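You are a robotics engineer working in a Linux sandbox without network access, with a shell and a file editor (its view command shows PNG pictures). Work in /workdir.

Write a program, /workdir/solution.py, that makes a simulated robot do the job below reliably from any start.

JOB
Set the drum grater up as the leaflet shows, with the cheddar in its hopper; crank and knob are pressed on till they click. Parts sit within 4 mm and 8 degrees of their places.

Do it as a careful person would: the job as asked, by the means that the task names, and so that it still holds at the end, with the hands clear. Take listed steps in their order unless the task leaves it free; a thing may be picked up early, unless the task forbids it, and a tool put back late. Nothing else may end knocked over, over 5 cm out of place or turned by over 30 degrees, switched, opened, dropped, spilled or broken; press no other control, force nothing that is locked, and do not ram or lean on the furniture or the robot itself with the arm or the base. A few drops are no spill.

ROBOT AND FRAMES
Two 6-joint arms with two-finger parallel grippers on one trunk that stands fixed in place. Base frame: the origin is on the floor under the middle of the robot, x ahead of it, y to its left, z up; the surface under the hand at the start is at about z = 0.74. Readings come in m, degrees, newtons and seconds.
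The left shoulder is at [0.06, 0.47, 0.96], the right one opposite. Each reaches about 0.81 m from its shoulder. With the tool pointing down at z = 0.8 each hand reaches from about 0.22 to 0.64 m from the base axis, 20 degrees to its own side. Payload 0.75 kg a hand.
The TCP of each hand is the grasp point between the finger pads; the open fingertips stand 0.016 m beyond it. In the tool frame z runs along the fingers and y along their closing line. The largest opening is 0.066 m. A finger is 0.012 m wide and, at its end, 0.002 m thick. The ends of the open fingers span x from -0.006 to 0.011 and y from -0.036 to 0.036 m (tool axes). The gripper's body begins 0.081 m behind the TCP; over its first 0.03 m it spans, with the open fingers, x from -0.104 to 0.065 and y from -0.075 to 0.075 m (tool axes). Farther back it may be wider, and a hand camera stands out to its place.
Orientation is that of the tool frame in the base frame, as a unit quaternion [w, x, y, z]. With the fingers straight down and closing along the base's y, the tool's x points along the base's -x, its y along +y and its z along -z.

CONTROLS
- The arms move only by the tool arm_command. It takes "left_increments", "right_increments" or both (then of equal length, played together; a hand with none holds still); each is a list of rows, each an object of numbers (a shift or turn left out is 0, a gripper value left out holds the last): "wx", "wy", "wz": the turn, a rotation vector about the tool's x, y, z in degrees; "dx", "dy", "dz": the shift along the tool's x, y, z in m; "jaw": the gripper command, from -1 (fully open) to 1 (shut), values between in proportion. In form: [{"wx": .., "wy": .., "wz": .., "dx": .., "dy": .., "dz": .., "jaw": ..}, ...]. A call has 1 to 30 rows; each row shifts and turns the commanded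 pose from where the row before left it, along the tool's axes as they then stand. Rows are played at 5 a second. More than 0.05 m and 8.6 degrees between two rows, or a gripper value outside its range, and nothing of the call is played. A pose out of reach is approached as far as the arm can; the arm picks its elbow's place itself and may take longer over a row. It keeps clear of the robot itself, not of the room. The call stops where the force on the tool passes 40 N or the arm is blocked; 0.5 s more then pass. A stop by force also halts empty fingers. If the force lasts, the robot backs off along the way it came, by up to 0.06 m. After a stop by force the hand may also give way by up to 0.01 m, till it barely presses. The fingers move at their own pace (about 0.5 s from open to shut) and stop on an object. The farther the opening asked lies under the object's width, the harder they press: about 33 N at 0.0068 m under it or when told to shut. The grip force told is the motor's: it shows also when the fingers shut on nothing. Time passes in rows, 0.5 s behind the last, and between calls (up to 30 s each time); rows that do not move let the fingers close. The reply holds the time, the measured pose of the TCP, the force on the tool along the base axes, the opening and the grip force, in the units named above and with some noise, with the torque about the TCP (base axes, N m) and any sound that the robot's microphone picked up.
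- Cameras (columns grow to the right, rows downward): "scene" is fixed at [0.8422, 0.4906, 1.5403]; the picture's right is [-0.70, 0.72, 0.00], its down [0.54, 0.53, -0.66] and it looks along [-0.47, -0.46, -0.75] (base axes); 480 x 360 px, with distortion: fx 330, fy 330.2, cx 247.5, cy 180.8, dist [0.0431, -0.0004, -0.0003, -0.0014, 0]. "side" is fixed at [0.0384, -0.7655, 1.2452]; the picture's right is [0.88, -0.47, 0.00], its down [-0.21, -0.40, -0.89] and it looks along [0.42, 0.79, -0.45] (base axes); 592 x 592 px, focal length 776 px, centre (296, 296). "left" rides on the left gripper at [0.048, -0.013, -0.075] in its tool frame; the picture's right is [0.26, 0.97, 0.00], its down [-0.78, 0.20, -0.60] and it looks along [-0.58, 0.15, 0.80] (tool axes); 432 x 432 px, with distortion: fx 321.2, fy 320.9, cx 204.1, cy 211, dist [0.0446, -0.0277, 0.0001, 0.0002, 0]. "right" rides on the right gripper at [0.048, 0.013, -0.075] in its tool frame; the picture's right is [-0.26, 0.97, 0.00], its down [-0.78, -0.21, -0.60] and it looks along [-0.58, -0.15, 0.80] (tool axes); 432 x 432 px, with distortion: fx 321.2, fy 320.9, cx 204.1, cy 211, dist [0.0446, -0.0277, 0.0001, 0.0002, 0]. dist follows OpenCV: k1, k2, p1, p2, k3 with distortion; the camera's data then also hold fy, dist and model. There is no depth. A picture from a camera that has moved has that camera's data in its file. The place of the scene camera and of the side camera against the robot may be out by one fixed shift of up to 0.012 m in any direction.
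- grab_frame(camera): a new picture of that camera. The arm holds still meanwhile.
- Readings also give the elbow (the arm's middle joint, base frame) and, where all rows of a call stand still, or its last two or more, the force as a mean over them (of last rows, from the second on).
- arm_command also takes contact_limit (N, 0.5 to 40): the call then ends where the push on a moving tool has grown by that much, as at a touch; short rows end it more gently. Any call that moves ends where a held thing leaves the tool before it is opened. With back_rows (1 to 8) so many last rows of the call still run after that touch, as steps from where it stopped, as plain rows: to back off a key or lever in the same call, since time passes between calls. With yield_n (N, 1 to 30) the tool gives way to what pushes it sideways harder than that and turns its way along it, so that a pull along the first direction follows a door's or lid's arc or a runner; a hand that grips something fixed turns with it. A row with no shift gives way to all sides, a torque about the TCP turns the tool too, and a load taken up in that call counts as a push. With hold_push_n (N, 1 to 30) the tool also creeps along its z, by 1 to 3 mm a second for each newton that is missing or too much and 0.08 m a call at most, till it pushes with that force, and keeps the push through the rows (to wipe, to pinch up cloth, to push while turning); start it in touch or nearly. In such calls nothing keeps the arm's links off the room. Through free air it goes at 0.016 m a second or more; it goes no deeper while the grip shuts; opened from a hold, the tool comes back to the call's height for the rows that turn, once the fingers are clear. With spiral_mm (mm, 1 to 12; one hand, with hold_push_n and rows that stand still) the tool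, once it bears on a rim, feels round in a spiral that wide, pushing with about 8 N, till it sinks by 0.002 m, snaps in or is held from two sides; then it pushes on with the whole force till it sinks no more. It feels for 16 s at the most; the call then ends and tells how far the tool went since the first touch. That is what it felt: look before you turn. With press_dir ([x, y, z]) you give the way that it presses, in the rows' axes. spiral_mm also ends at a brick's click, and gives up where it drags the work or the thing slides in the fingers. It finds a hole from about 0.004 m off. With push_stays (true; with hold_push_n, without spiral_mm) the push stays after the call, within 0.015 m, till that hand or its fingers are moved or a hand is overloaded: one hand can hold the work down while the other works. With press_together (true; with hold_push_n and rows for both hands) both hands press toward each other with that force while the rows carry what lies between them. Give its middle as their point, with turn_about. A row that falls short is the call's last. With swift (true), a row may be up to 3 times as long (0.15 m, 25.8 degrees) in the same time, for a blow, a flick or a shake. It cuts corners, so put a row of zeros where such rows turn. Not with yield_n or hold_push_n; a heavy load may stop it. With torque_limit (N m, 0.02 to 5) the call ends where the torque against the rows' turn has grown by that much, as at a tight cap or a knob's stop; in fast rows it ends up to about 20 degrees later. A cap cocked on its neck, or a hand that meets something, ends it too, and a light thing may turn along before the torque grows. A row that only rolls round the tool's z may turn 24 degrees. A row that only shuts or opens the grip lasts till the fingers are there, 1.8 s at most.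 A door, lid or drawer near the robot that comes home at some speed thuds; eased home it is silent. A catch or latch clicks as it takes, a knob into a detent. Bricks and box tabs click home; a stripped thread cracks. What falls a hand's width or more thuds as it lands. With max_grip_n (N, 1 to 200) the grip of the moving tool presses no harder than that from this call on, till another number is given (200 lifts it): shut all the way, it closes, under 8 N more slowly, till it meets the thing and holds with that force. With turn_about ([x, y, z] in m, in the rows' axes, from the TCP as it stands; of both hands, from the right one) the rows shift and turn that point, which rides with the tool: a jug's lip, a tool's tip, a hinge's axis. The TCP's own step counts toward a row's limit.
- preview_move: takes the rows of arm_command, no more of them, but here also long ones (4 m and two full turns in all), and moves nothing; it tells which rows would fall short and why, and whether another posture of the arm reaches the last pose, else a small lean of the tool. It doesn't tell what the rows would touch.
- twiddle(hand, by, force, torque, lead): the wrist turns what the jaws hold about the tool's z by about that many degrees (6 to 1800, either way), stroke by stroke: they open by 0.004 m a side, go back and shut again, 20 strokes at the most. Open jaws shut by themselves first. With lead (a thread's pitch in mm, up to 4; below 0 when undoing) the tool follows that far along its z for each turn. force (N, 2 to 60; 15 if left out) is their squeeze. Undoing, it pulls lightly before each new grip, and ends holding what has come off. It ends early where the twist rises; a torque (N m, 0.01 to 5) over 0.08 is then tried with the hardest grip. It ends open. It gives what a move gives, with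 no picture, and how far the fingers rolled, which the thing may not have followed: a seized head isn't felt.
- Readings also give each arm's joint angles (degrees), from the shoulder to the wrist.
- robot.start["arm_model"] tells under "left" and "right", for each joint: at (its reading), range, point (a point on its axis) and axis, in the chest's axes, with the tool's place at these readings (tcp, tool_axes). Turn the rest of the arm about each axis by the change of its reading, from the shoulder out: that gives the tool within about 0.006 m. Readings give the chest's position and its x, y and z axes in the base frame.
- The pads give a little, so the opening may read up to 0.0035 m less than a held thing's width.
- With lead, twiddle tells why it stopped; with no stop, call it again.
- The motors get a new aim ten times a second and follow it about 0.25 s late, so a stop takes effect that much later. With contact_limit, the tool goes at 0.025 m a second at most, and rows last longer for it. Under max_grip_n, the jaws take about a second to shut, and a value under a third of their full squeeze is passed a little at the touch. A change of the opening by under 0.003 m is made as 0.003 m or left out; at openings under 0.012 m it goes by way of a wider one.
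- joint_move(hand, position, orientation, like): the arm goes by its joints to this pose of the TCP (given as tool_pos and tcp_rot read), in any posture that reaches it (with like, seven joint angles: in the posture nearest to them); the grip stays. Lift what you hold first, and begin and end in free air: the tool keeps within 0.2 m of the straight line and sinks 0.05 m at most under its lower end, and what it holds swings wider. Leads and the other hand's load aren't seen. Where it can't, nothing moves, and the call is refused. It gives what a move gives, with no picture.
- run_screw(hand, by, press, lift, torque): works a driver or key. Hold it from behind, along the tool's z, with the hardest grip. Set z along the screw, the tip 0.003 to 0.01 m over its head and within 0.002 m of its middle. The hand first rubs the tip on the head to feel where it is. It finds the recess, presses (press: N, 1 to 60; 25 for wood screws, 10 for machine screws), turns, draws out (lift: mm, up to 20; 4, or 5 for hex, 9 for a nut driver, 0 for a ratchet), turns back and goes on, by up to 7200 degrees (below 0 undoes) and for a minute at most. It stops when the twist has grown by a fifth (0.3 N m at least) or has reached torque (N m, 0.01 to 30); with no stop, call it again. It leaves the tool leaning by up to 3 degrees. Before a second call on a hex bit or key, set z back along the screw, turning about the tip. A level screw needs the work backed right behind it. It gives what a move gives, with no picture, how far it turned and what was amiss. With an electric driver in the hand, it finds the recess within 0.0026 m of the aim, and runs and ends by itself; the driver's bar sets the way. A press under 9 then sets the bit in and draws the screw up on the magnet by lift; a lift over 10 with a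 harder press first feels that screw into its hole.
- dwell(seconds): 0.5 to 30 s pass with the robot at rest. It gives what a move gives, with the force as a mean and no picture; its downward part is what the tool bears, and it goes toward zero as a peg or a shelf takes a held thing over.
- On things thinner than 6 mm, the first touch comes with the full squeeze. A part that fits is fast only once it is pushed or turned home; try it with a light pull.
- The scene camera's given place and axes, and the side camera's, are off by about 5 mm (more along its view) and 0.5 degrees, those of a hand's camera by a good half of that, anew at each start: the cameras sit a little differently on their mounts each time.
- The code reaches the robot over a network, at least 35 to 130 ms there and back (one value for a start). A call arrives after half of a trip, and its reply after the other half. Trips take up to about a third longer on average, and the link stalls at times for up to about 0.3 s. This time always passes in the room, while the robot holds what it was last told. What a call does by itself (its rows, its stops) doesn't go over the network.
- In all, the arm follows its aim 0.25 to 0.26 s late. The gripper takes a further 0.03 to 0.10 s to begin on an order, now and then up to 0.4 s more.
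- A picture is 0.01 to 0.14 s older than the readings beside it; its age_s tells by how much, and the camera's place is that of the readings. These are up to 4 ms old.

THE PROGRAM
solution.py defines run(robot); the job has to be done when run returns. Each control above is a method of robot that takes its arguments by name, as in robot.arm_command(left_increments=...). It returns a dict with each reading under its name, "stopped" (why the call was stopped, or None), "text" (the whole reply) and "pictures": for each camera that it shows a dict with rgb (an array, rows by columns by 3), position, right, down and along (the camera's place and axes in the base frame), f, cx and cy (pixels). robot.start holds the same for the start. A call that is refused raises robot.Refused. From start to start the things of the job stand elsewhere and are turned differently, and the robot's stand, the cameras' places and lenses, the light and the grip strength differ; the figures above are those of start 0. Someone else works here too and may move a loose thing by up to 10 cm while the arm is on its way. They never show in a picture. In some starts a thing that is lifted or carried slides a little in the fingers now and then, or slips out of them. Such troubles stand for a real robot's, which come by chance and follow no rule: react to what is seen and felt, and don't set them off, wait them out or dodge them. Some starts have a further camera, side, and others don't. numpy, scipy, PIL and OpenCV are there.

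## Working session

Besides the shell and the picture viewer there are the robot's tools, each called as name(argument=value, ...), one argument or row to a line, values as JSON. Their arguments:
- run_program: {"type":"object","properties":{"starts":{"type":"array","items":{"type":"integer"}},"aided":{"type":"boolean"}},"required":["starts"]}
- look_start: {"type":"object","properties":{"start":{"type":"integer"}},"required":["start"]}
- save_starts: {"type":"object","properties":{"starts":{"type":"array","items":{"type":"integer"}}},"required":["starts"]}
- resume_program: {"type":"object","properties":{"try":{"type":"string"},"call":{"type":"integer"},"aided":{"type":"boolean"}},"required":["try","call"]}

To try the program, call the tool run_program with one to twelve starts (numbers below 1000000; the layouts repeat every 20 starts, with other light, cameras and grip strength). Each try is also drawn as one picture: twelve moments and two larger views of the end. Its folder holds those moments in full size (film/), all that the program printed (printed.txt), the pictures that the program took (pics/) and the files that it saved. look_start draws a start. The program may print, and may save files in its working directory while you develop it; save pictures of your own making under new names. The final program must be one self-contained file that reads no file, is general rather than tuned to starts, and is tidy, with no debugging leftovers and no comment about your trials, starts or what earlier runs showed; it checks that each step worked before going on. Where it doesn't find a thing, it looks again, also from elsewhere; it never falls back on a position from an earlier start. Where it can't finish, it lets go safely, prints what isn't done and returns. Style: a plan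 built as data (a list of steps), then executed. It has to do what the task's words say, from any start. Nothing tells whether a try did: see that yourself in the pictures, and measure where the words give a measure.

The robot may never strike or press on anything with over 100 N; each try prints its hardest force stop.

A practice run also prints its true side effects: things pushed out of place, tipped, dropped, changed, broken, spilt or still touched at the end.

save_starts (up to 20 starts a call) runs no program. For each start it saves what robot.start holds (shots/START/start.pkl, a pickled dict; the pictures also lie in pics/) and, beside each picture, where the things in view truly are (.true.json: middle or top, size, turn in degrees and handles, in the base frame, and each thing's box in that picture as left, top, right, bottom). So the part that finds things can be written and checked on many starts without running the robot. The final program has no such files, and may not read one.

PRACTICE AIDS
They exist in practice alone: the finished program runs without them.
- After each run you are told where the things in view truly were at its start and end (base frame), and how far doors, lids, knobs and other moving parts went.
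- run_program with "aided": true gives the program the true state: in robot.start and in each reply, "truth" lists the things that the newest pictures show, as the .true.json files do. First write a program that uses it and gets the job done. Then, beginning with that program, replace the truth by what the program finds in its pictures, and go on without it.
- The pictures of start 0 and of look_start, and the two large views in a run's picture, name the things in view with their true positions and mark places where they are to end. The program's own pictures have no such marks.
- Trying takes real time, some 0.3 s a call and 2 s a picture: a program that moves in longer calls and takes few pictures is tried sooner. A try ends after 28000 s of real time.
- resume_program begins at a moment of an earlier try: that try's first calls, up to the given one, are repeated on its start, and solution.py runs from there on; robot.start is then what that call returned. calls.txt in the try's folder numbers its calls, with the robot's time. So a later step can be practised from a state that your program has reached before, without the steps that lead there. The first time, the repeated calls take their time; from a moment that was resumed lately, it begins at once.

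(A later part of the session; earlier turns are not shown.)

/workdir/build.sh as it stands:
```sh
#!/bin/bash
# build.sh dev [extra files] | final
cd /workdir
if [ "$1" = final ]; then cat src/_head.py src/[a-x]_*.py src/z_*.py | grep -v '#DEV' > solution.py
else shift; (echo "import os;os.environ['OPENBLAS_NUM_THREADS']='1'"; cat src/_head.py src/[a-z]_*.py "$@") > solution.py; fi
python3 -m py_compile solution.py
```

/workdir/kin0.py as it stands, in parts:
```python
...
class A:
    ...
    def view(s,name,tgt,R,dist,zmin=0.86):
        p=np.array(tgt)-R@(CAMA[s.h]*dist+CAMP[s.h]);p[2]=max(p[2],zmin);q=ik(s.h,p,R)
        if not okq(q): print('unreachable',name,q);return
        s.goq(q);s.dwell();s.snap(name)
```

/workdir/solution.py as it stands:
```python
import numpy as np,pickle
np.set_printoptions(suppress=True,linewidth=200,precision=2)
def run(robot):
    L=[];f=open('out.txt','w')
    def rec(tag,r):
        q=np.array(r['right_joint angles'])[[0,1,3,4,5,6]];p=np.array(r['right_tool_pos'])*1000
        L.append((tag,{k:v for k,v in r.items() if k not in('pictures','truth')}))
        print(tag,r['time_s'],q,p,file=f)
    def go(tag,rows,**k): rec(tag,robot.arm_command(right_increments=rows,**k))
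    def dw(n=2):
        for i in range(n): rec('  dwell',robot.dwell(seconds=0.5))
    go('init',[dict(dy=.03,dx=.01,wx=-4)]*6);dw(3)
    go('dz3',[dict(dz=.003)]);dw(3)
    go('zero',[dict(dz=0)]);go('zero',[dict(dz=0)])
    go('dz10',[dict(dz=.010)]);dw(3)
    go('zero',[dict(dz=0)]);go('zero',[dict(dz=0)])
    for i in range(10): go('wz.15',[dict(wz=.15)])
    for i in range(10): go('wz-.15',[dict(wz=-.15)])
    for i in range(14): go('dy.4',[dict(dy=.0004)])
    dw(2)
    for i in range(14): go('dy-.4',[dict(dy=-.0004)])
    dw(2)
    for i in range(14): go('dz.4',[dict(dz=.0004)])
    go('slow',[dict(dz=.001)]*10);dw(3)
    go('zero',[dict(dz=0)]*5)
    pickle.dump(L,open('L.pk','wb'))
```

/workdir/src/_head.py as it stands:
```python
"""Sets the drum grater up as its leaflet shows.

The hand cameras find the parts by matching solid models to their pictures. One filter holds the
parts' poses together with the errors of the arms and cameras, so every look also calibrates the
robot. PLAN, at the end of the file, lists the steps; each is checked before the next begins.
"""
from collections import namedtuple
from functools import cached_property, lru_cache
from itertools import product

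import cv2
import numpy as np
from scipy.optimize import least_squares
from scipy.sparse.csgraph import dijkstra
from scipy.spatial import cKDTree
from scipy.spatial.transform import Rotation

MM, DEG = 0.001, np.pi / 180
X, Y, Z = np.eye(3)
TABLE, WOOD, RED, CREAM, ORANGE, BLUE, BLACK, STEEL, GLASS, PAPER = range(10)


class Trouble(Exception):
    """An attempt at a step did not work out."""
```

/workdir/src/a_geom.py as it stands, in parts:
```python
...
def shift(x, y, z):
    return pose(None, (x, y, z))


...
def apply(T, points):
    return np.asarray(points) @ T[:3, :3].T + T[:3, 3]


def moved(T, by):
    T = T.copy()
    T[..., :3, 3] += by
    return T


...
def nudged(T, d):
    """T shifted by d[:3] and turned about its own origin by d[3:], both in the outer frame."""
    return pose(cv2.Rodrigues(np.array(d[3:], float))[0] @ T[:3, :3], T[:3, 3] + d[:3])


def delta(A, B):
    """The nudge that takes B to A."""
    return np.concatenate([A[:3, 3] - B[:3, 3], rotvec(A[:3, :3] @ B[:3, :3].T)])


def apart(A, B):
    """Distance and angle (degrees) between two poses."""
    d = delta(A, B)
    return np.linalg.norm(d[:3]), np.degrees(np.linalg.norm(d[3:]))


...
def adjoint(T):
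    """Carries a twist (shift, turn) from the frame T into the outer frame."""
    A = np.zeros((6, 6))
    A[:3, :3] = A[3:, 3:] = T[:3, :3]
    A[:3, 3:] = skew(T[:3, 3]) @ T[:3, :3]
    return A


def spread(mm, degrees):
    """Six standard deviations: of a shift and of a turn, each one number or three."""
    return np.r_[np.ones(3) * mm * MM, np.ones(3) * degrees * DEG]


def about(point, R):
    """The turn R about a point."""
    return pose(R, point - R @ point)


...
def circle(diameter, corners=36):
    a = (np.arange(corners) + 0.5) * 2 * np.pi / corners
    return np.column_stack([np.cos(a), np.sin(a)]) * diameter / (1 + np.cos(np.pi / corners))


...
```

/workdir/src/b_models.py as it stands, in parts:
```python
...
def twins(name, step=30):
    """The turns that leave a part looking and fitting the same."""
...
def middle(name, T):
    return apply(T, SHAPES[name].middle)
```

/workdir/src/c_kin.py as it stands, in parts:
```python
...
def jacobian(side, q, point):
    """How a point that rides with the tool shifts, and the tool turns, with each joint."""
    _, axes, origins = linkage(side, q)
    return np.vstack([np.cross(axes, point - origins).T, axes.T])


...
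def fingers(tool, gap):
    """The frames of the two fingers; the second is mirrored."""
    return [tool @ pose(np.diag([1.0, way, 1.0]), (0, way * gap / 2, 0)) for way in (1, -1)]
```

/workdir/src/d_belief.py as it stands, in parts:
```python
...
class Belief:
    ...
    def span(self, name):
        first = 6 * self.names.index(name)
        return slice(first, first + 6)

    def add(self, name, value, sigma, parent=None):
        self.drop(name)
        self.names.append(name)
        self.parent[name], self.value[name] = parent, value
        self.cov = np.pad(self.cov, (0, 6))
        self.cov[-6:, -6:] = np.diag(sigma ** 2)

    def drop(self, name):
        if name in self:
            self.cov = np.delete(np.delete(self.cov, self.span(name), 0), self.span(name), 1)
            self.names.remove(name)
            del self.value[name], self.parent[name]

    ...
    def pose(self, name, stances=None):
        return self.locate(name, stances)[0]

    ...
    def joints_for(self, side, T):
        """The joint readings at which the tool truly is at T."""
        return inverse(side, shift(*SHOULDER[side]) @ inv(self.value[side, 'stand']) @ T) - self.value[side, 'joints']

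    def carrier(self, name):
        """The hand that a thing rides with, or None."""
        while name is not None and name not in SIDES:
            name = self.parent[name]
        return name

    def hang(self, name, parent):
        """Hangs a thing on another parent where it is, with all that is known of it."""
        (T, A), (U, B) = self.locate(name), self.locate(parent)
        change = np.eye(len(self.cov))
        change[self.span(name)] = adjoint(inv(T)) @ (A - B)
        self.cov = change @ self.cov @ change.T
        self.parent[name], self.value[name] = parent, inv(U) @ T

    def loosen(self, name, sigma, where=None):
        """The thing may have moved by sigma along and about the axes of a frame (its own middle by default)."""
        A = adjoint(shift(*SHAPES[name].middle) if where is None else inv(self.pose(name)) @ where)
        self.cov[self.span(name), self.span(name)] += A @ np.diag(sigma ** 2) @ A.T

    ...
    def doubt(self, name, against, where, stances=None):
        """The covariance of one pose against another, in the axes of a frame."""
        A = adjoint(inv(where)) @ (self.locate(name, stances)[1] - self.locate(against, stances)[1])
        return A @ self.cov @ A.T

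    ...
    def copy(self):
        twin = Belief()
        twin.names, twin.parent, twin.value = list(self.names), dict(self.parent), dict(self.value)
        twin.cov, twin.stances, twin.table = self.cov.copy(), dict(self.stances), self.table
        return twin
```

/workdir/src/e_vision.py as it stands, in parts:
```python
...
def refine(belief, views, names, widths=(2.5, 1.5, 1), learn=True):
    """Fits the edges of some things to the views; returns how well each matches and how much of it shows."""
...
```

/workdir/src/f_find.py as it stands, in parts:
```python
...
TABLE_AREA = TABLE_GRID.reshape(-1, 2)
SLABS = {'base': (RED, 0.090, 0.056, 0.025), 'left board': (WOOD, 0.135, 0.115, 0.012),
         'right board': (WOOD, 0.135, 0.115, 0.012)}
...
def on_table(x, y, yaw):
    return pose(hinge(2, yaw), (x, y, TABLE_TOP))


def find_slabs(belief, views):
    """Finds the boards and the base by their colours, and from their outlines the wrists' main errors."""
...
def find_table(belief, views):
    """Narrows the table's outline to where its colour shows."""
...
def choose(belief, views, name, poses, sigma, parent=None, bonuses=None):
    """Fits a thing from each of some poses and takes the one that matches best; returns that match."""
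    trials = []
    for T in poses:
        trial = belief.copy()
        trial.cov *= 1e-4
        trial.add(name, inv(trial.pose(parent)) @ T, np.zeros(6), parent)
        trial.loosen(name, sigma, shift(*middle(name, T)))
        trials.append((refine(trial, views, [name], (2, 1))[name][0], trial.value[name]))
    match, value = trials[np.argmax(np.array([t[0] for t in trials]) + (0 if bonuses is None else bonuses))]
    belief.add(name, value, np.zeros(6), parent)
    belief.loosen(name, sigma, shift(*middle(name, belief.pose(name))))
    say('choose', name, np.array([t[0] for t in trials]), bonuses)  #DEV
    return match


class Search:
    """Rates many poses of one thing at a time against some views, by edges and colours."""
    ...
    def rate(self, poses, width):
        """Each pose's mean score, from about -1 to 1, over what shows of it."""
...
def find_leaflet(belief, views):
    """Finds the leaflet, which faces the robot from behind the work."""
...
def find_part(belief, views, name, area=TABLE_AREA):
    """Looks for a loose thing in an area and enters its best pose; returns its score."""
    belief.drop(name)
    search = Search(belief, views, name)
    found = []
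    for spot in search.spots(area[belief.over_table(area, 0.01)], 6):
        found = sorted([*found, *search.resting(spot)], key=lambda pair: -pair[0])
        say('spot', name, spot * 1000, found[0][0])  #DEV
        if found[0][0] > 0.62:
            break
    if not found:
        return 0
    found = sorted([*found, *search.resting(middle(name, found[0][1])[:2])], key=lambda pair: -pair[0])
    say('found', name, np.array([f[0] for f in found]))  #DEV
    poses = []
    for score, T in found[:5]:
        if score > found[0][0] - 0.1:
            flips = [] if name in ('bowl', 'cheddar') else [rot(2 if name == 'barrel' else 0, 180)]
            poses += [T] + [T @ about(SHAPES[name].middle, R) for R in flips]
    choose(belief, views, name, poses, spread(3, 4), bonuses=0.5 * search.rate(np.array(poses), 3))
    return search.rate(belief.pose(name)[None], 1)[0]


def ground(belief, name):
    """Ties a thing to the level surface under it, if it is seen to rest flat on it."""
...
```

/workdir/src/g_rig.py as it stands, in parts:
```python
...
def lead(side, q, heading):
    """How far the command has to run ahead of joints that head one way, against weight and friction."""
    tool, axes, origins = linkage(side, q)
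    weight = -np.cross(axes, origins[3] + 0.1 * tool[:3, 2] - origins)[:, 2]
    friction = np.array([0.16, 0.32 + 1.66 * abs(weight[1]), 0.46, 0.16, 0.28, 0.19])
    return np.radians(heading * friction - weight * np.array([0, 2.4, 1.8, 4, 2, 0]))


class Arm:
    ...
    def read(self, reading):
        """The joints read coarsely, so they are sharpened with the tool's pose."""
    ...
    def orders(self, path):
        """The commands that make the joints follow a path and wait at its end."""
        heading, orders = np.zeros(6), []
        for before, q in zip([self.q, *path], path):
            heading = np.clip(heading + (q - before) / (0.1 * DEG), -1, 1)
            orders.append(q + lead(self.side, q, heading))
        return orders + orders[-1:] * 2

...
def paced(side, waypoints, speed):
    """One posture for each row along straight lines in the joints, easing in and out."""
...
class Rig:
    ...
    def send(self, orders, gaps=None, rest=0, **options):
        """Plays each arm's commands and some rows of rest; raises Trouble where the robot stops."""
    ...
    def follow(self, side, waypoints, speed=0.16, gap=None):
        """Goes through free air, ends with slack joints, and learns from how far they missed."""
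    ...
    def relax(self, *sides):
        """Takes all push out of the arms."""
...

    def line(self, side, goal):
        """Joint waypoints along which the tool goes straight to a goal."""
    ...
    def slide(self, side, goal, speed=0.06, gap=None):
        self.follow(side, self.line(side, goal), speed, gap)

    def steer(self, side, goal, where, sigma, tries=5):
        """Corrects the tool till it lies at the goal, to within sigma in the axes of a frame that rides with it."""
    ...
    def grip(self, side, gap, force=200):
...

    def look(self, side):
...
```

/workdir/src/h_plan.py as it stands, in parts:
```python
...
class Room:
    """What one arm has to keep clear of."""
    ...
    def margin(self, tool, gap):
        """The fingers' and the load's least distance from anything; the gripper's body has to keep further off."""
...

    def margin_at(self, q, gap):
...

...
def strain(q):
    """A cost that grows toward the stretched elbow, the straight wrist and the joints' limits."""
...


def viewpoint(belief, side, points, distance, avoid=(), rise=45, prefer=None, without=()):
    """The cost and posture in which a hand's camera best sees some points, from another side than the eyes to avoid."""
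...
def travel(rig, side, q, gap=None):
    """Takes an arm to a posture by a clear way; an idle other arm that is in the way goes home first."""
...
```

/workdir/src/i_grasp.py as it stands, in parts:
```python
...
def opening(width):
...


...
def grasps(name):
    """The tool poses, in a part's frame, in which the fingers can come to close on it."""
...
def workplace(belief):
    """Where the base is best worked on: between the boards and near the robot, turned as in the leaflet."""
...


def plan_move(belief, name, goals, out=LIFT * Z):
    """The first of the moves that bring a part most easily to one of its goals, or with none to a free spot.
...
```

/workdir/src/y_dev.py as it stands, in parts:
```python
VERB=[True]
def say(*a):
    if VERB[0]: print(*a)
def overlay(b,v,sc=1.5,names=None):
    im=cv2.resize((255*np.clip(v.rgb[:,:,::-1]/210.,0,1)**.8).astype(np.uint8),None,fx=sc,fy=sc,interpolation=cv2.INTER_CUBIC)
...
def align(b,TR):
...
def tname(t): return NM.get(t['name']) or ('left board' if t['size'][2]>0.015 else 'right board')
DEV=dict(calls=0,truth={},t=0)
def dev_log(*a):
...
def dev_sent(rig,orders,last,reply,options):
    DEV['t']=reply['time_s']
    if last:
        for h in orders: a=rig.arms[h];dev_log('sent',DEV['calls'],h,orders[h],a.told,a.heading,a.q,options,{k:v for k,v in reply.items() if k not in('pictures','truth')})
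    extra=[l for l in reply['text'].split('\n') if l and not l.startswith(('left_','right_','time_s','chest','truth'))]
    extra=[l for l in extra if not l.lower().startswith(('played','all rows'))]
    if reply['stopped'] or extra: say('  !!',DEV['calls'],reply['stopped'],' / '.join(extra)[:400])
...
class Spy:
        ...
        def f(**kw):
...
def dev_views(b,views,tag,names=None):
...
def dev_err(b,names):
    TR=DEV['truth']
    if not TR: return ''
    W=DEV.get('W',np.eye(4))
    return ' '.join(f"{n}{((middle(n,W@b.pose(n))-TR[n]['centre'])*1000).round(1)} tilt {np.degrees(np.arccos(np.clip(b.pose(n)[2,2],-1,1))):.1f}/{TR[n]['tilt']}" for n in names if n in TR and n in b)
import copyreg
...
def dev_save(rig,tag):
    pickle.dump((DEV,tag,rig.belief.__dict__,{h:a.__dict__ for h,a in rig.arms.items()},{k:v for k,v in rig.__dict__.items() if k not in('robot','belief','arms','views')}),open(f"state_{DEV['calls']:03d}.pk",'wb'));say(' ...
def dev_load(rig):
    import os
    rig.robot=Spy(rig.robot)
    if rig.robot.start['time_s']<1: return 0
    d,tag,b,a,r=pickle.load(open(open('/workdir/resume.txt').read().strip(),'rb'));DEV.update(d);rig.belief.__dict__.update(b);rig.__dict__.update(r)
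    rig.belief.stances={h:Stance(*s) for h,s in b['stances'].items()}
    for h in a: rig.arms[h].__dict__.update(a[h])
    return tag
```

```bash
cd /workdir && cat > src/j_see.py <<'E'
# ---------------------------------------------------------------- looking about

# Postures from which each hand's camera covers its half of the table.
SURVEY = {
    'right': [(60, 7, 79, 0, 84, 40), (28, 18, 61, 12, 100, -47), (21, 38, 39, 1, 113, -120), (-5, 15, 69, 7, 106, -90),
              (30, -24, 107, 5, 89, 25)],
    'left': [(54, -5, 92, 2, 81, 35), (20, 12, 70, 13, 98, -55), (14, 32, 49, 1, 109, -127), (-14, 17, 67, 7, 107, -98),
             (14, -28, 110, 8, 91, 10)],
}
IN_PLANE = spread((1, 1, 0), (0, 0, 1))


def fair(name, match):
    """Whether the edges of a thing match a picture as they do where it truly is."""
    return match > (0.33 if name == 'hopper' else 0.48)


def survey(rig):
    """Looks the table over with both hands, calibrates the arms and finds everything on it."""
    belief, views = rig.belief, []
    rig.follow('left', [HOME])
    for side, postures in SURVEY.items():
        for q in np.radians(postures):
            rig.follow(side, [q])
            views.append(rig.look(side))
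        rig.follow(side, [HOME])
        rig.arms[side].gain = np.median([view.gain for view in views if view.side == side], 0)
    refine(belief, views, SIDES, (12, 6, 3, 1.5), learn=False)
    find_slabs(belief, views)
    refine(belief, views, [*SLABS, *SIDES], (2, 1), learn=False)
    find_leaflet(belief, views)
    find_table(belief, views)
    for name in RESTS:
        if find_part(belief, views, name) < 0.42:
            belief.drop(name)
            rig.doubtful.add(name)
    refine(belief, views, [*SLABS, *SIDES, *RESTS])
    for name in set(RESTS) - rig.doubtful:
        belief.loosen(name, spread(1, 2))
    DEV['W'] = align(belief, DEV['truth']) if DEV['truth'] else np.eye(4)  #DEV
    say('survey', rig.doubtful, dev_err(belief, RESTS))  #DEV


def take_bearings(rig, views, without=()):
    """Fixes the cameras against the things that still are where they were; notes those that are gone."""
    belief = rig.belief
    names = [name for name in (*belief.things, *SIDES) if name not in ('leaflet', *without, *rig.doubtful)]
    trial = belief.copy()
    fits = refine(trial, views, names, (5, 2.5, 1.5, 1))
    misfits = [name for name, (match, size) in fits.items() if size and not fair(name, match) and name not in SIDES]
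    say('  bearings', ' '.join(f'{n}:{m:.2f}/{s:.0f}' for n, (m, s) in fits.items() if s))  #DEV
    if misfits:
        refine(belief, views, set(names) - set(misfits), (5, 2.5, 1.5, 1))
    else:
        belief.value, belief.cov = trial.value, trial.cov
    rig.doubtful |= {name for name in misfits if name in RESTS and not fair(name, 1.6 * fits[name][0]) and fits[name][1] > 12}


def track(rig, views, name, sigma, flips=()):
    """Follows a thing that may have moved by sigma, or may lie turned by one of the flips; tells whether it is seen."""
    belief = rig.belief
    T, centre = belief.pose(name), shift(*middle(name, belief.pose(name)))
    trial = belief.copy()
    match, size = refine(trial, views, [name], (4, 2, 1))[name]
    if size < 4:
        return False
    search = Search(belief, views, name)
    found = search.near(T, belief.doubt(name, views[-1].camera, centre) + np.diag(sigma ** 2))[1]
    poses = [found] + [U @ about(SHAPES[name].middle, R) for U in (found, trial.pose(name)) for R in flips]
    rival = belief.copy()
    rival_match = choose(rival, views, name, poses, np.minimum(sigma, spread(3, 4)), belief.parent[name])
    scores = search.rate(np.array([trial.pose(name), rival.pose(name)]), 1)
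    say(f'  track {name} {match:.2f}/{size:.0f} rival {rival_match:.2f}', scores, delta(trial.pose(name), T) / spread(1, 1), np.array(apart(trial.pose(name), rival.pose(name))) * (1000, 1))  #DEV
    if rival_match + scores[1] > match + scores[0] + 0.08:
        trial, (match, size) = rival, refine(rival, views, [name], (1.5, 1))[name]
    if fair(name, match):
        belief.names, belief.value, belief.cov = trial.names, trial.value, trial.cov
        rig.doubtful.discard(name)
    return fair(name, match)


def observe(rig, sides, names, sigma=spread(2, 3)):
    """Looks with some hands at some things; returns those that are not seen near where they are believed to be."""
    views = [rig.look(side) for side in sides]
    riders = [name for name in rig.belief.things if set(rig.belief.lineage(name)) & set(names)]
    take_bearings(rig, views, riders)
    lost = [name for name in names if not track(rig, views, name, sigma)]
    dev_views(rig.belief, views, 'obs_' + '_'.join(names))  #DEV
    say(' observe', DEV['calls'], sides, 'lost', lost, dev_err(rig.belief, names))  #DEV
    return lost


def look_at(rig, points, distance, views=(), **wishes):
    """Brings the handier camera to bear on some points, from another side than earlier views, and looks."""
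    eyes = [rig.belief.pose(view.camera, view.stances)[:3, 3] for view in views]
    without = wishes.pop('without', ())
    options = {side: viewpoint(rig.belief, side, points, distance, eyes, without=(*without, OTHER[side]), **wishes)
               for side in SIDES if side not in rig.belief.parent.values()}
    side = min(options, key=lambda side: options[side][0] + np.linalg.norm(points[0] - SHOULDER[side]))
    if options[side][1] is None:
        raise Trouble('there is no place to look from')
    travel(rig, side, options[side][1], OPEN)
    return rig.look(side)


def examine(rig, name):
    """Looks closely from two sides at the place where a loose part is believed to be; tells whether it is there."""
    belief, views = rig.belief, []
    T = belief.pose(name)
    for rise in (35, 50):
        views.append(look_at(rig, apply(T, SHAPES[name].skin[:12]), 0.12 + SHAPES[name].radius, views, rise=rise,
                             prefer=T[:3, 2] if name == 'knob' and not views else None, without=[name]))
    take_bearings(rig, views, [name])
    flips = {'bowl': [], 'cheddar': [], 'barrel': [rot(2, 180)],
             'hopper': [UPTURNED] + [rot(axis, angle) for axis in (0, 1) for angle in (90, -90)]}.get(name, [UPTURNED])
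    seen = track(rig, views, name, spread(3, 6), flips)
    if not seen:
        near = np.linalg.norm(TABLE_AREA - middle(name, T)[:2], axis=1) < 0.05
        seen = find_part(belief, views, name, TABLE_AREA[near]) > 0.4 and track(rig, views, name, spread(3, 6), flips)
    if seen:
        ground(belief, name)
    dev_views(belief, views, 'examine_' + name)  #DEV
    say(' examine', DEV['calls'], name, seen, dev_err(belief, [name]))  #DEV
    return seen


def locate(rig, name):
    """Makes sure of a loose part's pose; one that is not where it was is looked for nearby, then all over the table."""
    belief = rig.belief
    last = middle(name, belief.pose(name)) if name in belief else None
    if last is not None and examine(rig, name):
        return
    for nearby in (True, False, False)[last is None:]:
        belief.drop(name)
        views, area = [], TABLE_AREA
        if nearby:
            area = area[np.linalg.norm(area - last[:2], axis=1) < 0.16]
            for rise in (80, 55, 55):
                views.append(look_at(rig, np.array([[*last[:2], 0.78]]), 0.3, views, rise=rise))
        else:
            for side, postures in SURVEY.items():
                for q in np.radians(postures):
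                    if Room(belief, side, [OTHER[side]]).margin_at(q, OPEN) > 0.02:
                        travel(rig, side, q, OPEN)
                        views.append(rig.look(side))
        take_bearings(rig, views)
        for _ in range(2 if nearby else 4):
            if find_part(belief, views, name, area) > 0.15:
                area = area[np.linalg.norm(area - middle(name, belief.pose(name))[:2], axis=1) > 0.04]
                if examine(rig, name):
                    return
    belief.drop(name)
    raise Trouble(f'the {name} is nowhere in sight')


E
cat > src/k_hand.py <<'E'
# ---------------------------------------------------------------- handling

def tool_for(belief, name, T):
    """The tool's pose that puts a held part at T."""
    return T @ inv(belief.value[name])


def reach(rig, side, name, grasp):
    """Brings the open fingers round a thing, looking at it once more on the way."""
    belief, back = rig.belief, shift(0, 0, -BACK_OFF)
    planned = belief.pose(name) @ grasp.tool
    travel(rig, side, belief.joints_for(side, planned @ back), opening(grasp.width))
    lost = observe(rig, [side], [name], spread(2, 3) if name in RESTS else 2 * IN_PLANE)
    tool = belief.pose(name) @ grasp.tool
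    if lost or apart(tool, planned)[0] > 0.012:
        rig.doubtful.add(name)
        raise Trouble(f'the {name} is no longer where it was')
    rig.slide(side, tool @ shift(0, 0, -0.025))
    rig.slide(side, tool)
    rig.steer(side, tool, tool @ shift(*TIP), spread(1.3, 1.5), 4)


def pick(rig, name, move):
    """Takes a part up and sees how it lies between the fingers."""
    belief, side, width = rig.belief, move.side, move.grasp.width
    belief.relabel(name, move.start)
    reach(rig, side, name, move.grasp)
    rig.grip(side, 0, GRIP_FORCE.get(name, 200))
    say(' gripped', name, rig.arms[side].gap, width)  #DEV
    if not -4.5 * MM < rig.arms[side].gap - width < 2.5 * MM:
        rig.grip(side, opening(width))
        rig.slide(side, belief.pose(side) @ shift(0, 0, -BACK_OFF))
        raise Trouble(f'the fingers missed the {name}')
    # Closing centres the part between the fingers and squares it to them.
    belief.hang(name, side)
    tip = belief.pose(side) @ shift(*TIP)
    off = delta(inv(tip) @ belief.pose(name) @ move.grasp.tool @ shift(*TIP), np.eye(4)) * (1, 0, 1, 0, 1, 0)
    belief.value[name] = shift(*TIP) @ nudged(np.eye(4), off) @ shift(*-TIP) @ inv(move.grasp.tool)
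    belief.loosen(name, spread((1.2, 0.6, 1.2), (1.5, 3, 1.5)), tip)
    rig.slide(side, moved(belief.pose(side), LIFT * Z))
    check_hold(rig, name, [side])


def check_hold(rig, name, sides, others=()):
    """Looks at a held part, which may have slid in the fingers or out of them, and at other things with it."""
    belief, side = rig.belief, rig.belief.carrier(name)
    belief.loosen(name, spread((0.6, 0.15, 0.6), (0.3, 1, 0.3)), belief.pose(side) @ shift(*TIP))
    lost = observe(rig, sides, [*others, name])
    if name in lost and (rig.arms[side].gap < 1.2 * MM or observe(rig, sides, [name], spread(6, 12))):
        if rig.arms[side].gap < 1.2 * MM:
            belief.hang(name, None)
            rig.doubtful.add(name)
            raise Trouble(f'the {name} has slipped out of the fingers')
    return lost


def release(rig, name, parent):
    """Opens the fingers a little and draws them back."""
    belief, side = rig.belief, rig.belief.carrier(name)
    rig.relax(side)
    belief.hang(name, parent)
    belief.loosen(name, spread(1.2, 2))
    rig.grip(side, opening(rig.arms[side].gap + 2 * MM))
    rig.slide(side, belief.pose(side) @ shift(0, 0, -BACK_OFF))


def advance(rig, name, goal, out, beyond):
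    """Leads a held part toward a goal and a little beyond; returns how far short of the goal it has stayed."""
    belief, side = rig.belief, rig.belief.carrier(name)
    arm, path = rig.arms[side], rig.line(side, tool_for(belief, name, moved(goal, -out * beyond)))
    rig.send({side: arm.orders(paced(side, [arm.q, *path], 0.04))})
    miss = delta(belief.pose(name), goal)
    say('   advance', name, beyond, np.r_[miss[:3] @ goal[:3, :3], miss[3:] @ goal[:3, :3]] / spread(1, 1), arm.force)  #DEV
    return miss[:3] @ out


def set_down(rig, name, goal):
    belief, side = rig.belief, rig.belief.carrier(name)
    travel(rig, side, belief.joints_for(side, tool_for(belief, name, moved(goal, LIFT * Z))))
    check_hold(rig, name, [side])
    rig.slide(side, tool_for(belief, name, moved(goal, 0.008 * Z)))
    for beyond in (2 * MM, 5 * MM):
        if advance(rig, name, goal, Z, beyond) < 0.7 * MM:
            break
    release(rig, name, None)


def seat_poses(belief, name):
    seat = SEATS[name]
    return [belief.pose(seat.on) @ T @ seat.pose for T in (twins('drum') if name == 'crank' else [np.eye(4)])]


def take(rig, name):
    """Gets a part into a hand so that it can go onto its seat, turning it on the table if need be; returns its goal."""
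    belief, seat = rig.belief, SEATS[name]
    for _ in range(5):
        out = seat_poses(belief, name)[0][:3, :3] @ seat.out
        goals = [moved(T, out * seat.drop) for T in seat_poses(belief, name)]
        lift = out * (seat.depth - seat.drop + HOVER)
        if not belief.carrier(name):
            locate(rig, name)
            pick(rig, name, plan_move(belief, name, goals, lift))
        move = plan_move(belief, name, goals, lift)
        if move.final:
            return inv(belief.pose(seat.on)) @ moved(move.end, -out * seat.drop)
        set_down(rig, name, move.end)
    raise Trouble(f'the {name} does not come to lie right')


def line_up(rig, name, place):
    """Holds a part just before its seat, watched by both cameras."""
    belief, seat, side = rig.belief, SEATS[name], rig.belief.carrier(name)

    def before(distance):
        return belief.pose(seat.on) @ place @ shift(*seat.out * (seat.depth + distance))

    travel(rig, side, belief.joints_for(side, tool_for(belief, name, before(HOVER))))
    points = apply(before(HOVER / 3), np.array(seat.nose) + np.c_[circle(0.02, 6), np.zeros(6)])
    _, q = viewpoint(belief, OTHER[side], points, 0.16, [belief.pose((side, 'mount'))[:3, 3]], rise=30, without=[name])
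    if q is not None:
        travel(rig, OTHER[side], q, OPEN)
    sides = [side] if q is None else list(SIDES)
    check_hold(rig, name, sides, [seat.on])
    rig.slide(side, tool_for(belief, name, before(5 * MM)), 0.04)
    check_hold(rig, name, sides, [seat.on])
    return sides


def insert(rig, name, place, sides):
    """Tries a held part at its seat till it goes in, and leads it home."""
    belief, seat, side = rig.belief, SEATS[name], rig.belief.carrier(name)
    for attempt in range(10):
        goal = belief.pose(seat.on) @ place
        out = goal[:3, :3] @ seat.out
        start = moved(goal, out * (seat.depth + 4 * MM))
        if attempt:
            rig.slide(side, tool_for(belief, name, start), 0.04)
        rig.steer(side, tool_for(belief, name, start), start @ shift(*seat.nose), spread((0.8, 0.8, 2), 1.5))
        dip = min(seat.depth, 6 * MM)
        if advance(rig, name, moved(goal, out * (seat.depth - dip)), out, 2 * MM) < dip - 2.5 * MM:
            for beyond in (2 * MM, 5 * MM, 9 * MM):
                if advance(rig, name, moved(goal, out * seat.drop), out, beyond) < 1.5 * MM:
                    return
        if attempt % 2:
            rig.slide(side, tool_for(belief, name, start), 0.04)
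            belief.loosen(seat.on, spread(0.7, 1) if seat.on in SEATS else IN_PLANE)
            check_hold(rig, name, sides, [seat.on])
    raise Trouble(f'the {name} does not go in')


def misfit(belief, name):
    """How far, and by what angle, a part is off its seat."""
    centre = shift(*SHAPES[name].middle)
    return min((apart(belief.pose(name) @ centre, T @ twin @ centre) for T in seat_poses(belief, name) for twin in twins(name, 1)),
               key=lambda pair: pair[1])


def fit(rig, name):
    belief, seat = rig.belief, SEATS[name]
    place = take(rig, name)
    dev_save(rig, name)  #DEV
    sides = line_up(rig, name, place)
    insert(rig, name, place, sides)
    release(rig, name, seat.on)
    belief.value[name] = belief.value[name] @ shift(*-seat.out * seat.drop)
    belief.loosen(seat.on, spread(0.7, 1) if seat.on in SEATS else IN_PLANE)
    lost = observe(rig, sides, [seat.on, name])
    say('FIT', name, lost, np.array(misfit(belief, name)) * (1000, 1), delta(belief.value[name], place) / spread(1, 1))  #DEV


GRIP_FORCE = {'cheddar': 5}


def find_base(rig):
    belief, views = rig.belief, []
    views.append(look_at(rig, apply(belief.pose('base'), SHAPES['base'].skin[:12]), 0.24, views, rise=65, without=['base']))
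    take_bearings(rig, views, ['base'])
    if not any(track(rig, views, 'base', size * IN_PLANE) for size in (6, 40)):
        raise Trouble('the base is not in sight')
    dev_views(belief, views, 'base')  #DEV
    say(' base', dev_err(belief, ['base']))  #DEV


def plan_stroke(belief, goal):
    """The hand, the grasp and the base's poses for the stroke that takes the base farthest toward a goal."""
    T = belief.pose('base')
    way = delta(goal, T) * (1, 1, 0, 0, 0, 1)
    count = int(max(np.linalg.norm(way[:3]) / 0.015, abs(way[5]) / (8 * DEG))) + 1
    poses = np.array([nudged(T, way * k / count) for k in range(count + 1)])
    options = []
    for side, grasp in product(SIDES, grasps('base')):
        tools = poses @ grasp.tool
        q = belief.joints_for(side, tools)
        costs = np.maximum(strain(q), strain(belief.joints_for(side, tools @ shift(0, 0, -BACK_OFF))))
        costs[1:][np.abs(np.diff(q, axis=0)).max(1) > 0.5] = np.inf
        costs = np.maximum.accumulate(costs) + 2 * tools[0, 2, 2] - 0.4 * np.arange(count + 1)
        options += [(costs[k], k, side, grasp) for k in range(1, count + 1) if costs[k] < np.inf and tools[0, 2, 2] < -0.5]
    rooms = {side: Room(belief, side, ('base', OTHER[side])) for side in SIDES}
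    for _, k, side, grasp in sorted(options, key=lambda option: option[0]):
        if all(rooms[side].margin(U @ grasp.tool @ shift(0, 0, -back), opening(grasp.width)) > 6 * MM
               for U in poses[:k + 1] for back in (0, BACK_OFF)):
            say('stroke', side, k, count, (T @ grasp.tool)[:3, 2], way / spread(1, 1))  #DEV
            return side, grasp, poses[:k + 1]
    raise Trouble('the base is out of reach')


def drag(rig, side, poses):
    """Pulls the gripped base through some poses; the arm is soft, so it is kept taut and led on from where it has got to."""
    belief, arm = rig.belief, rig.arms[side]
    belief.hang('base', side)
    for _ in range(2 * len(poses) + 8):
        here = belief.pose('base')
        left = delta(poses[-1], here) * (1, 1, 0, 0, 0, 1)
        steps = max(np.linalg.norm(left[:3]) / 0.012, abs(left[5]) / (6 * DEG))
        taut = arm.told - arm.q - lead(side, arm.q, 0)
        wrench = np.linalg.solve(jacobian(side, arm.q, here[:3, 3]).T, STIFFNESS * taut)
        say('   drag', left / spread(1, 1), delta(poses[-1], here)[2:5] / spread(1, 1)[2:5], np.degrees(taut), wrench, arm.force)  #DEV
        if steps < 0.7:
            break
        q = rig.line(side, tool_for(belief, 'base', nudged(here, left / max(steps, 1))))[-1]
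        rig.send({side: np.linspace(arm.told, q + lead(side, q, 0) + 0.85 * taut, 4)[1:]})


def place_base(rig, _):
    belief = rig.belief
    for _ in range(8):
        goal = workplace(belief)
        distance, angle = apart(goal, belief.pose('base'))
        say('BASE off', distance, angle)  #DEV
        if distance < 0.022 and angle < 9:
            return
        side, grasp, poses = plan_stroke(belief, goal)
        reach(rig, side, 'base', grasp)
        rig.grip(side, 0)
        try:
            drag(rig, side, poses)
        except Trouble as trouble:
            say(trouble)
        rig.relax(side)
        T = belief.pose('base')
        belief.add('base', on_table(*T[:2, 3], np.arctan2(T[1, 0], T[0, 0])), spread((4, 4, 0.1), (0.02, 0.02, 4)))
        rig.grip(side, OPEN)
        rig.slide(side, belief.pose(side) @ shift(0, 0, -BACK_OFF))
        find_base(rig)


E
cat > src/z_main.py <<'E'
PLAN = [(place_base, 'base'), (fit, 'bowl'), (fit, 'post'), (fit, 'barrel'), (fit, 'drum')]


def run(robot):
    rig = Rig(robot)
    tag = dev_load(rig)
    if not tag:
        survey(rig)
    for do, name in PLAN:
        if tag and name != tag:
            continue
        tag = None
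        dev_save(rig, name)
        do(rig, name)
    dev_save(rig, 'crank')
E
python3 - <<'E'
p='/workdir/src/d_belief.py';s=open(p).read()
a=s.index('    def carrier');b=s.index('    def hang')
s=s[:a]+'''    def lineage(self, name):
        """A thing and all that it rides on."""
        return [name] + (self.lineage(self.parent[name]) if self.parent.get(name) else [])

    def carrier(self, name):
        """The hand that a thing rides with, or None."""
        return next((side for side in SIDES if side in self.lineage(name)), None)

    def relabel(self, name, twin):
        """Turns a part's frame by one of its symmetries."""
        change = np.eye(len(self.cov))
        change[self.span(name), self.span(name)] = adjoint(inv(twin))
        self.value[name], self.cov = self.value[name] @ twin, change @ self.cov @ change.T

'''+s[b:]
open(p,'w').write(s)
p='/workdir/src/y_dev.py';s=open(p).read()
s=s.replace("    if VERB[0]: print(*a)\n","""    if VERB[0]==2:
        with open('log.txt','a') as f: print(' '.join(map(str,a)).replace('np.float64','').replace('np.int32','').replace('np.int64',''),file=f)
    elif VERB[0]: print(*a)
""").replace("('left_','right_',","('left_','right_','left joints','right joints',").replace("    rig.robot=Spy(rig.robot)\n","    rig.robot=Spy(rig.robot);VERB[0]=2;cv2.setNumThreads(1)\n").replace("round(time.process_time()))","round(time.process_time()),'wall',round(time.time()-T0))").replace("DEV=dict(","T0=time.time();DEV=dict(")
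s=s.replace("f\"{n}{((middle","f\"{n}{((middle")
open(p,'w').write(s)
p='/workdir/src/f_find.py';s=open(p).read()
s=s.replace("        say('spot', name, spot * 1000, found[0][0])  #DEV\n","").replace("    say('found', name, np.array([f[0] for f in found]))  #DEV\n","    say('  found', name, np.array([f[0] for f in found[:4]]))  #DEV\n").replace("    say('choose', name, np.array([t[0] for t in trials]), bonuses)  #DEV","    if len(poses) > 1: say('  choose', name, np.array([t[0] for t in trials]))  #DEV")
open(p,'w').write(s)
E
./build.sh dev
```

```text
(no output)
```

run_program(
  starts=[15],
  aided=true,
)

```text
start 15: the program crashed; ended at 4 s after 1 calls; force stops 0; side effects: none; picture: runs/013_start15/film.png
truly, at the start (base frame, m): grater base middle [0.492, 0.047, 0.757], turned -74.0 degrees; grater post middle [0.433, -0.193, 0.791], turned -165.0 degrees; grater barrel middle [0.38, 0.258, 0.798], turned 102.0 degrees; grating drum middle [0.394, 0.38, 0.779], turned 82.0 degrees; grater hopper middle [0.523, -0.297, 0.778], turned 165.0 degrees; cheddar block middle [0.428, -0.26, 0.773], turned -178.0 degrees; grater pusher middle [0.448, -0.321, 0.782], turned 93.0 degrees; small blue bowl middle [0.567, 0.441, 0.775], turned 171.0 degrees; grater crank middle [0.371, -0.145, 0.764], turned 5.0 degrees; grater knob middle [0.365, -0.227, 0.764], turned 5.0 degrees; prep board middle [0.432, -0.23, 0.746], turned -85.0 degrees; prep board middle [0.445, 0.325, 0.75], turned -98.0 degrees; grater leaflet middle [0.725, 0.108, 0.873], turned -87.0 degrees
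truly, at the end (base frame, m): grater base middle [0.492, 0.047, 0.757], turned -74.0 degrees; grater post middle [0.433, -0.193, 0.791], turned -165.0 degrees; grater barrel middle [0.38, 0.258, 0.798], turned 102.0 degrees; grating drum middle [0.394, 0.38, 0.779], turned 82.0 degrees; grater hopper middle [0.523, -0.297, 0.778], turned 165.0 degrees; cheddar block middle [0.428, -0.26, 0.773], turned -178.0 degrees; grater pusher middle [0.448, -0.321, 0.782], turned 93.0 degrees; small blue bowl middle [0.567, 0.441, 0.775], turned 171.0 degrees; grater crank middle [0.371, -0.145, 0.764], turned 5.0 degrees; grater knob middle [0.365, -0.227, 0.764], turned 5.0 degrees; prep board middle [0.432, -0.23, 0.746], turned -85.0 degrees; prep board middle [0.445, 0.325, 0.75], turned -98.0 degrees
Traceback (most recent call last):
  File "solution.py", line 2037, in run
    survey(rig)
    ~~~~~~^^^^^
  File "solution.py", line 1591, in survey
    rig.follow('left', [HOME])
    ~~~~~~~~~~^^^^^^^^^^^^^^^^
  File "solution.py", line 1236, in follow
    self.send({side: orders}, None if gap is None else {side: gap})
    ~~~~~~~~~^^^^^^^^^^^^^^^^^^^^^^^^^^^^^^^^^^^^^^^^^^^^^^^^^^^^^^
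  File "solution.py", line 1225, in send
    dev_sent(self, orders, first + 30 >= count, reply, options)  #DEV
    ~~~~~~~~^^^^^^^^^^^^^^^^^^^^^^^^^^^^^^^^^^^^^^^^^^^^^^^^^^^
  File "solution.py", line 1997, in dev_sent
    for h in orders: a=rig.arms[h];dev_log('sent',DEV['calls'],h,orders[h],a.told,a.heading,a.q,options,{k:v for k,v in reply.items() if k not in('pictures','truth')})
                                                                                  ^^^^^^^^^
AttributeError: 'Arm' object has no attribute 'heading'
```

```bash
cd /workdir; cat runs/013*/log.txt | cut -c1-260 | grep -v 'found\|choose' | head -120
```

```text
cat: 'runs/013*/log.txt': No such file or directory
```

```bash
cd /workdir && sed -i 's/a.told,a.heading,a.q/a.told,None,a.q/' src/y_dev.py && ./build.sh dev; python3 -m pyflakes solution.py 2>&1 | head -3; cat > lg.sh <<'E'
#!/bin/bash
# lg.sh RUNGLOB [exclude-regex]
cat /workdir/runs/$1*/log.txt | grep -vE "found|choose${2:+|$2}" | sed 's/  */ /g;s/\[ /[/g' | cut -c1-230
E
chmod +x lg.sh
```

```text
python3.13: No module named pyflakes
```

run_program(
  starts=[15],
  aided=true,
)

```text
start 15: the program crashed; ended at 503 s after 242 calls; force stops 0; side effects: grater drum is still touched; picture: runs/014_start15/film.png
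truly, at the start (base frame, m): grater base middle [0.492, 0.047, 0.757], turned -74.0 degrees; grater post middle [0.433, -0.193, 0.791], turned -165.0 degrees; grater barrel middle [0.38, 0.258, 0.798], turned 102.0 degrees; grating drum middle [0.394, 0.38, 0.779], turned 82.0 degrees; grater hopper middle [0.523, -0.297, 0.778], turned 165.0 degrees; cheddar block middle [0.428, -0.26, 0.773], turned -178.0 degrees; grater pusher middle [0.448, -0.321, 0.782], turned 93.0 degrees; small blue bowl middle [0.567, 0.441, 0.775], turned 171.0 degrees; grater crank middle [0.371, -0.145, 0.764], turned 5.0 degrees; grater knob middle [0.365, -0.227, 0.764], turned 5.0 degrees; prep board middle [0.432, -0.23, 0.746], turned -85.0 degrees; prep board middle [0.445, 0.325, 0.75], turned -98.0 degrees; grater leaflet middle [0.725, 0.108, 0.873], turned -87.0 degrees
truly, at the end (base frame, m): grater base middle [0.346, 0.022, 0.757], turned -107.0 degrees; grater post middle [0.335, -0.017, 0.791], turned -107.0 degrees; grater barrel middle [0.331, -0.016, 0.86], turned 164.0 degrees; grating drum middle [0.441, -0.012, 0.862], turned 73.0 degrees; grater hopper middle [0.523, -0.297, 0.778], turned 165.0 degrees; cheddar block middle [0.428, -0.26, 0.773], turned -178.0 degrees; grater pusher middle [0.448, -0.321, 0.782], turned 93.0 degrees; small blue bowl middle [0.357, 0.057, 0.775], turned 124.0 degrees; grater crank middle [0.371, -0.145, 0.764], turned 5.0 degrees; grater knob middle [0.365, -0.227, 0.764], turned 5.0 degrees; prep board middle [0.432, -0.23, 0.746], turned -85.0 degrees; grater leaflet middle [0.725, 0.108, 0.873], turned -87.0 degrees; prep board middle [0.445, 0.325, 0.75], turned -98.0 degrees
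Traceback (most recent call last):
  File "solution.py", line 2043, in run
    do(rig, name)
    ~~^^^^^^^^^^^
  File "solution.py", line 1888, in fit
    insert(rig, name, place, sides)
    ~~~~~~^^^^^^^^^^^^^^^^^^^^^^^^^
  File "solution.py", line 1873, in insert
    raise Trouble(f'the {name} does not go in')
<run_path>.Trouble: the drum does not go in
```

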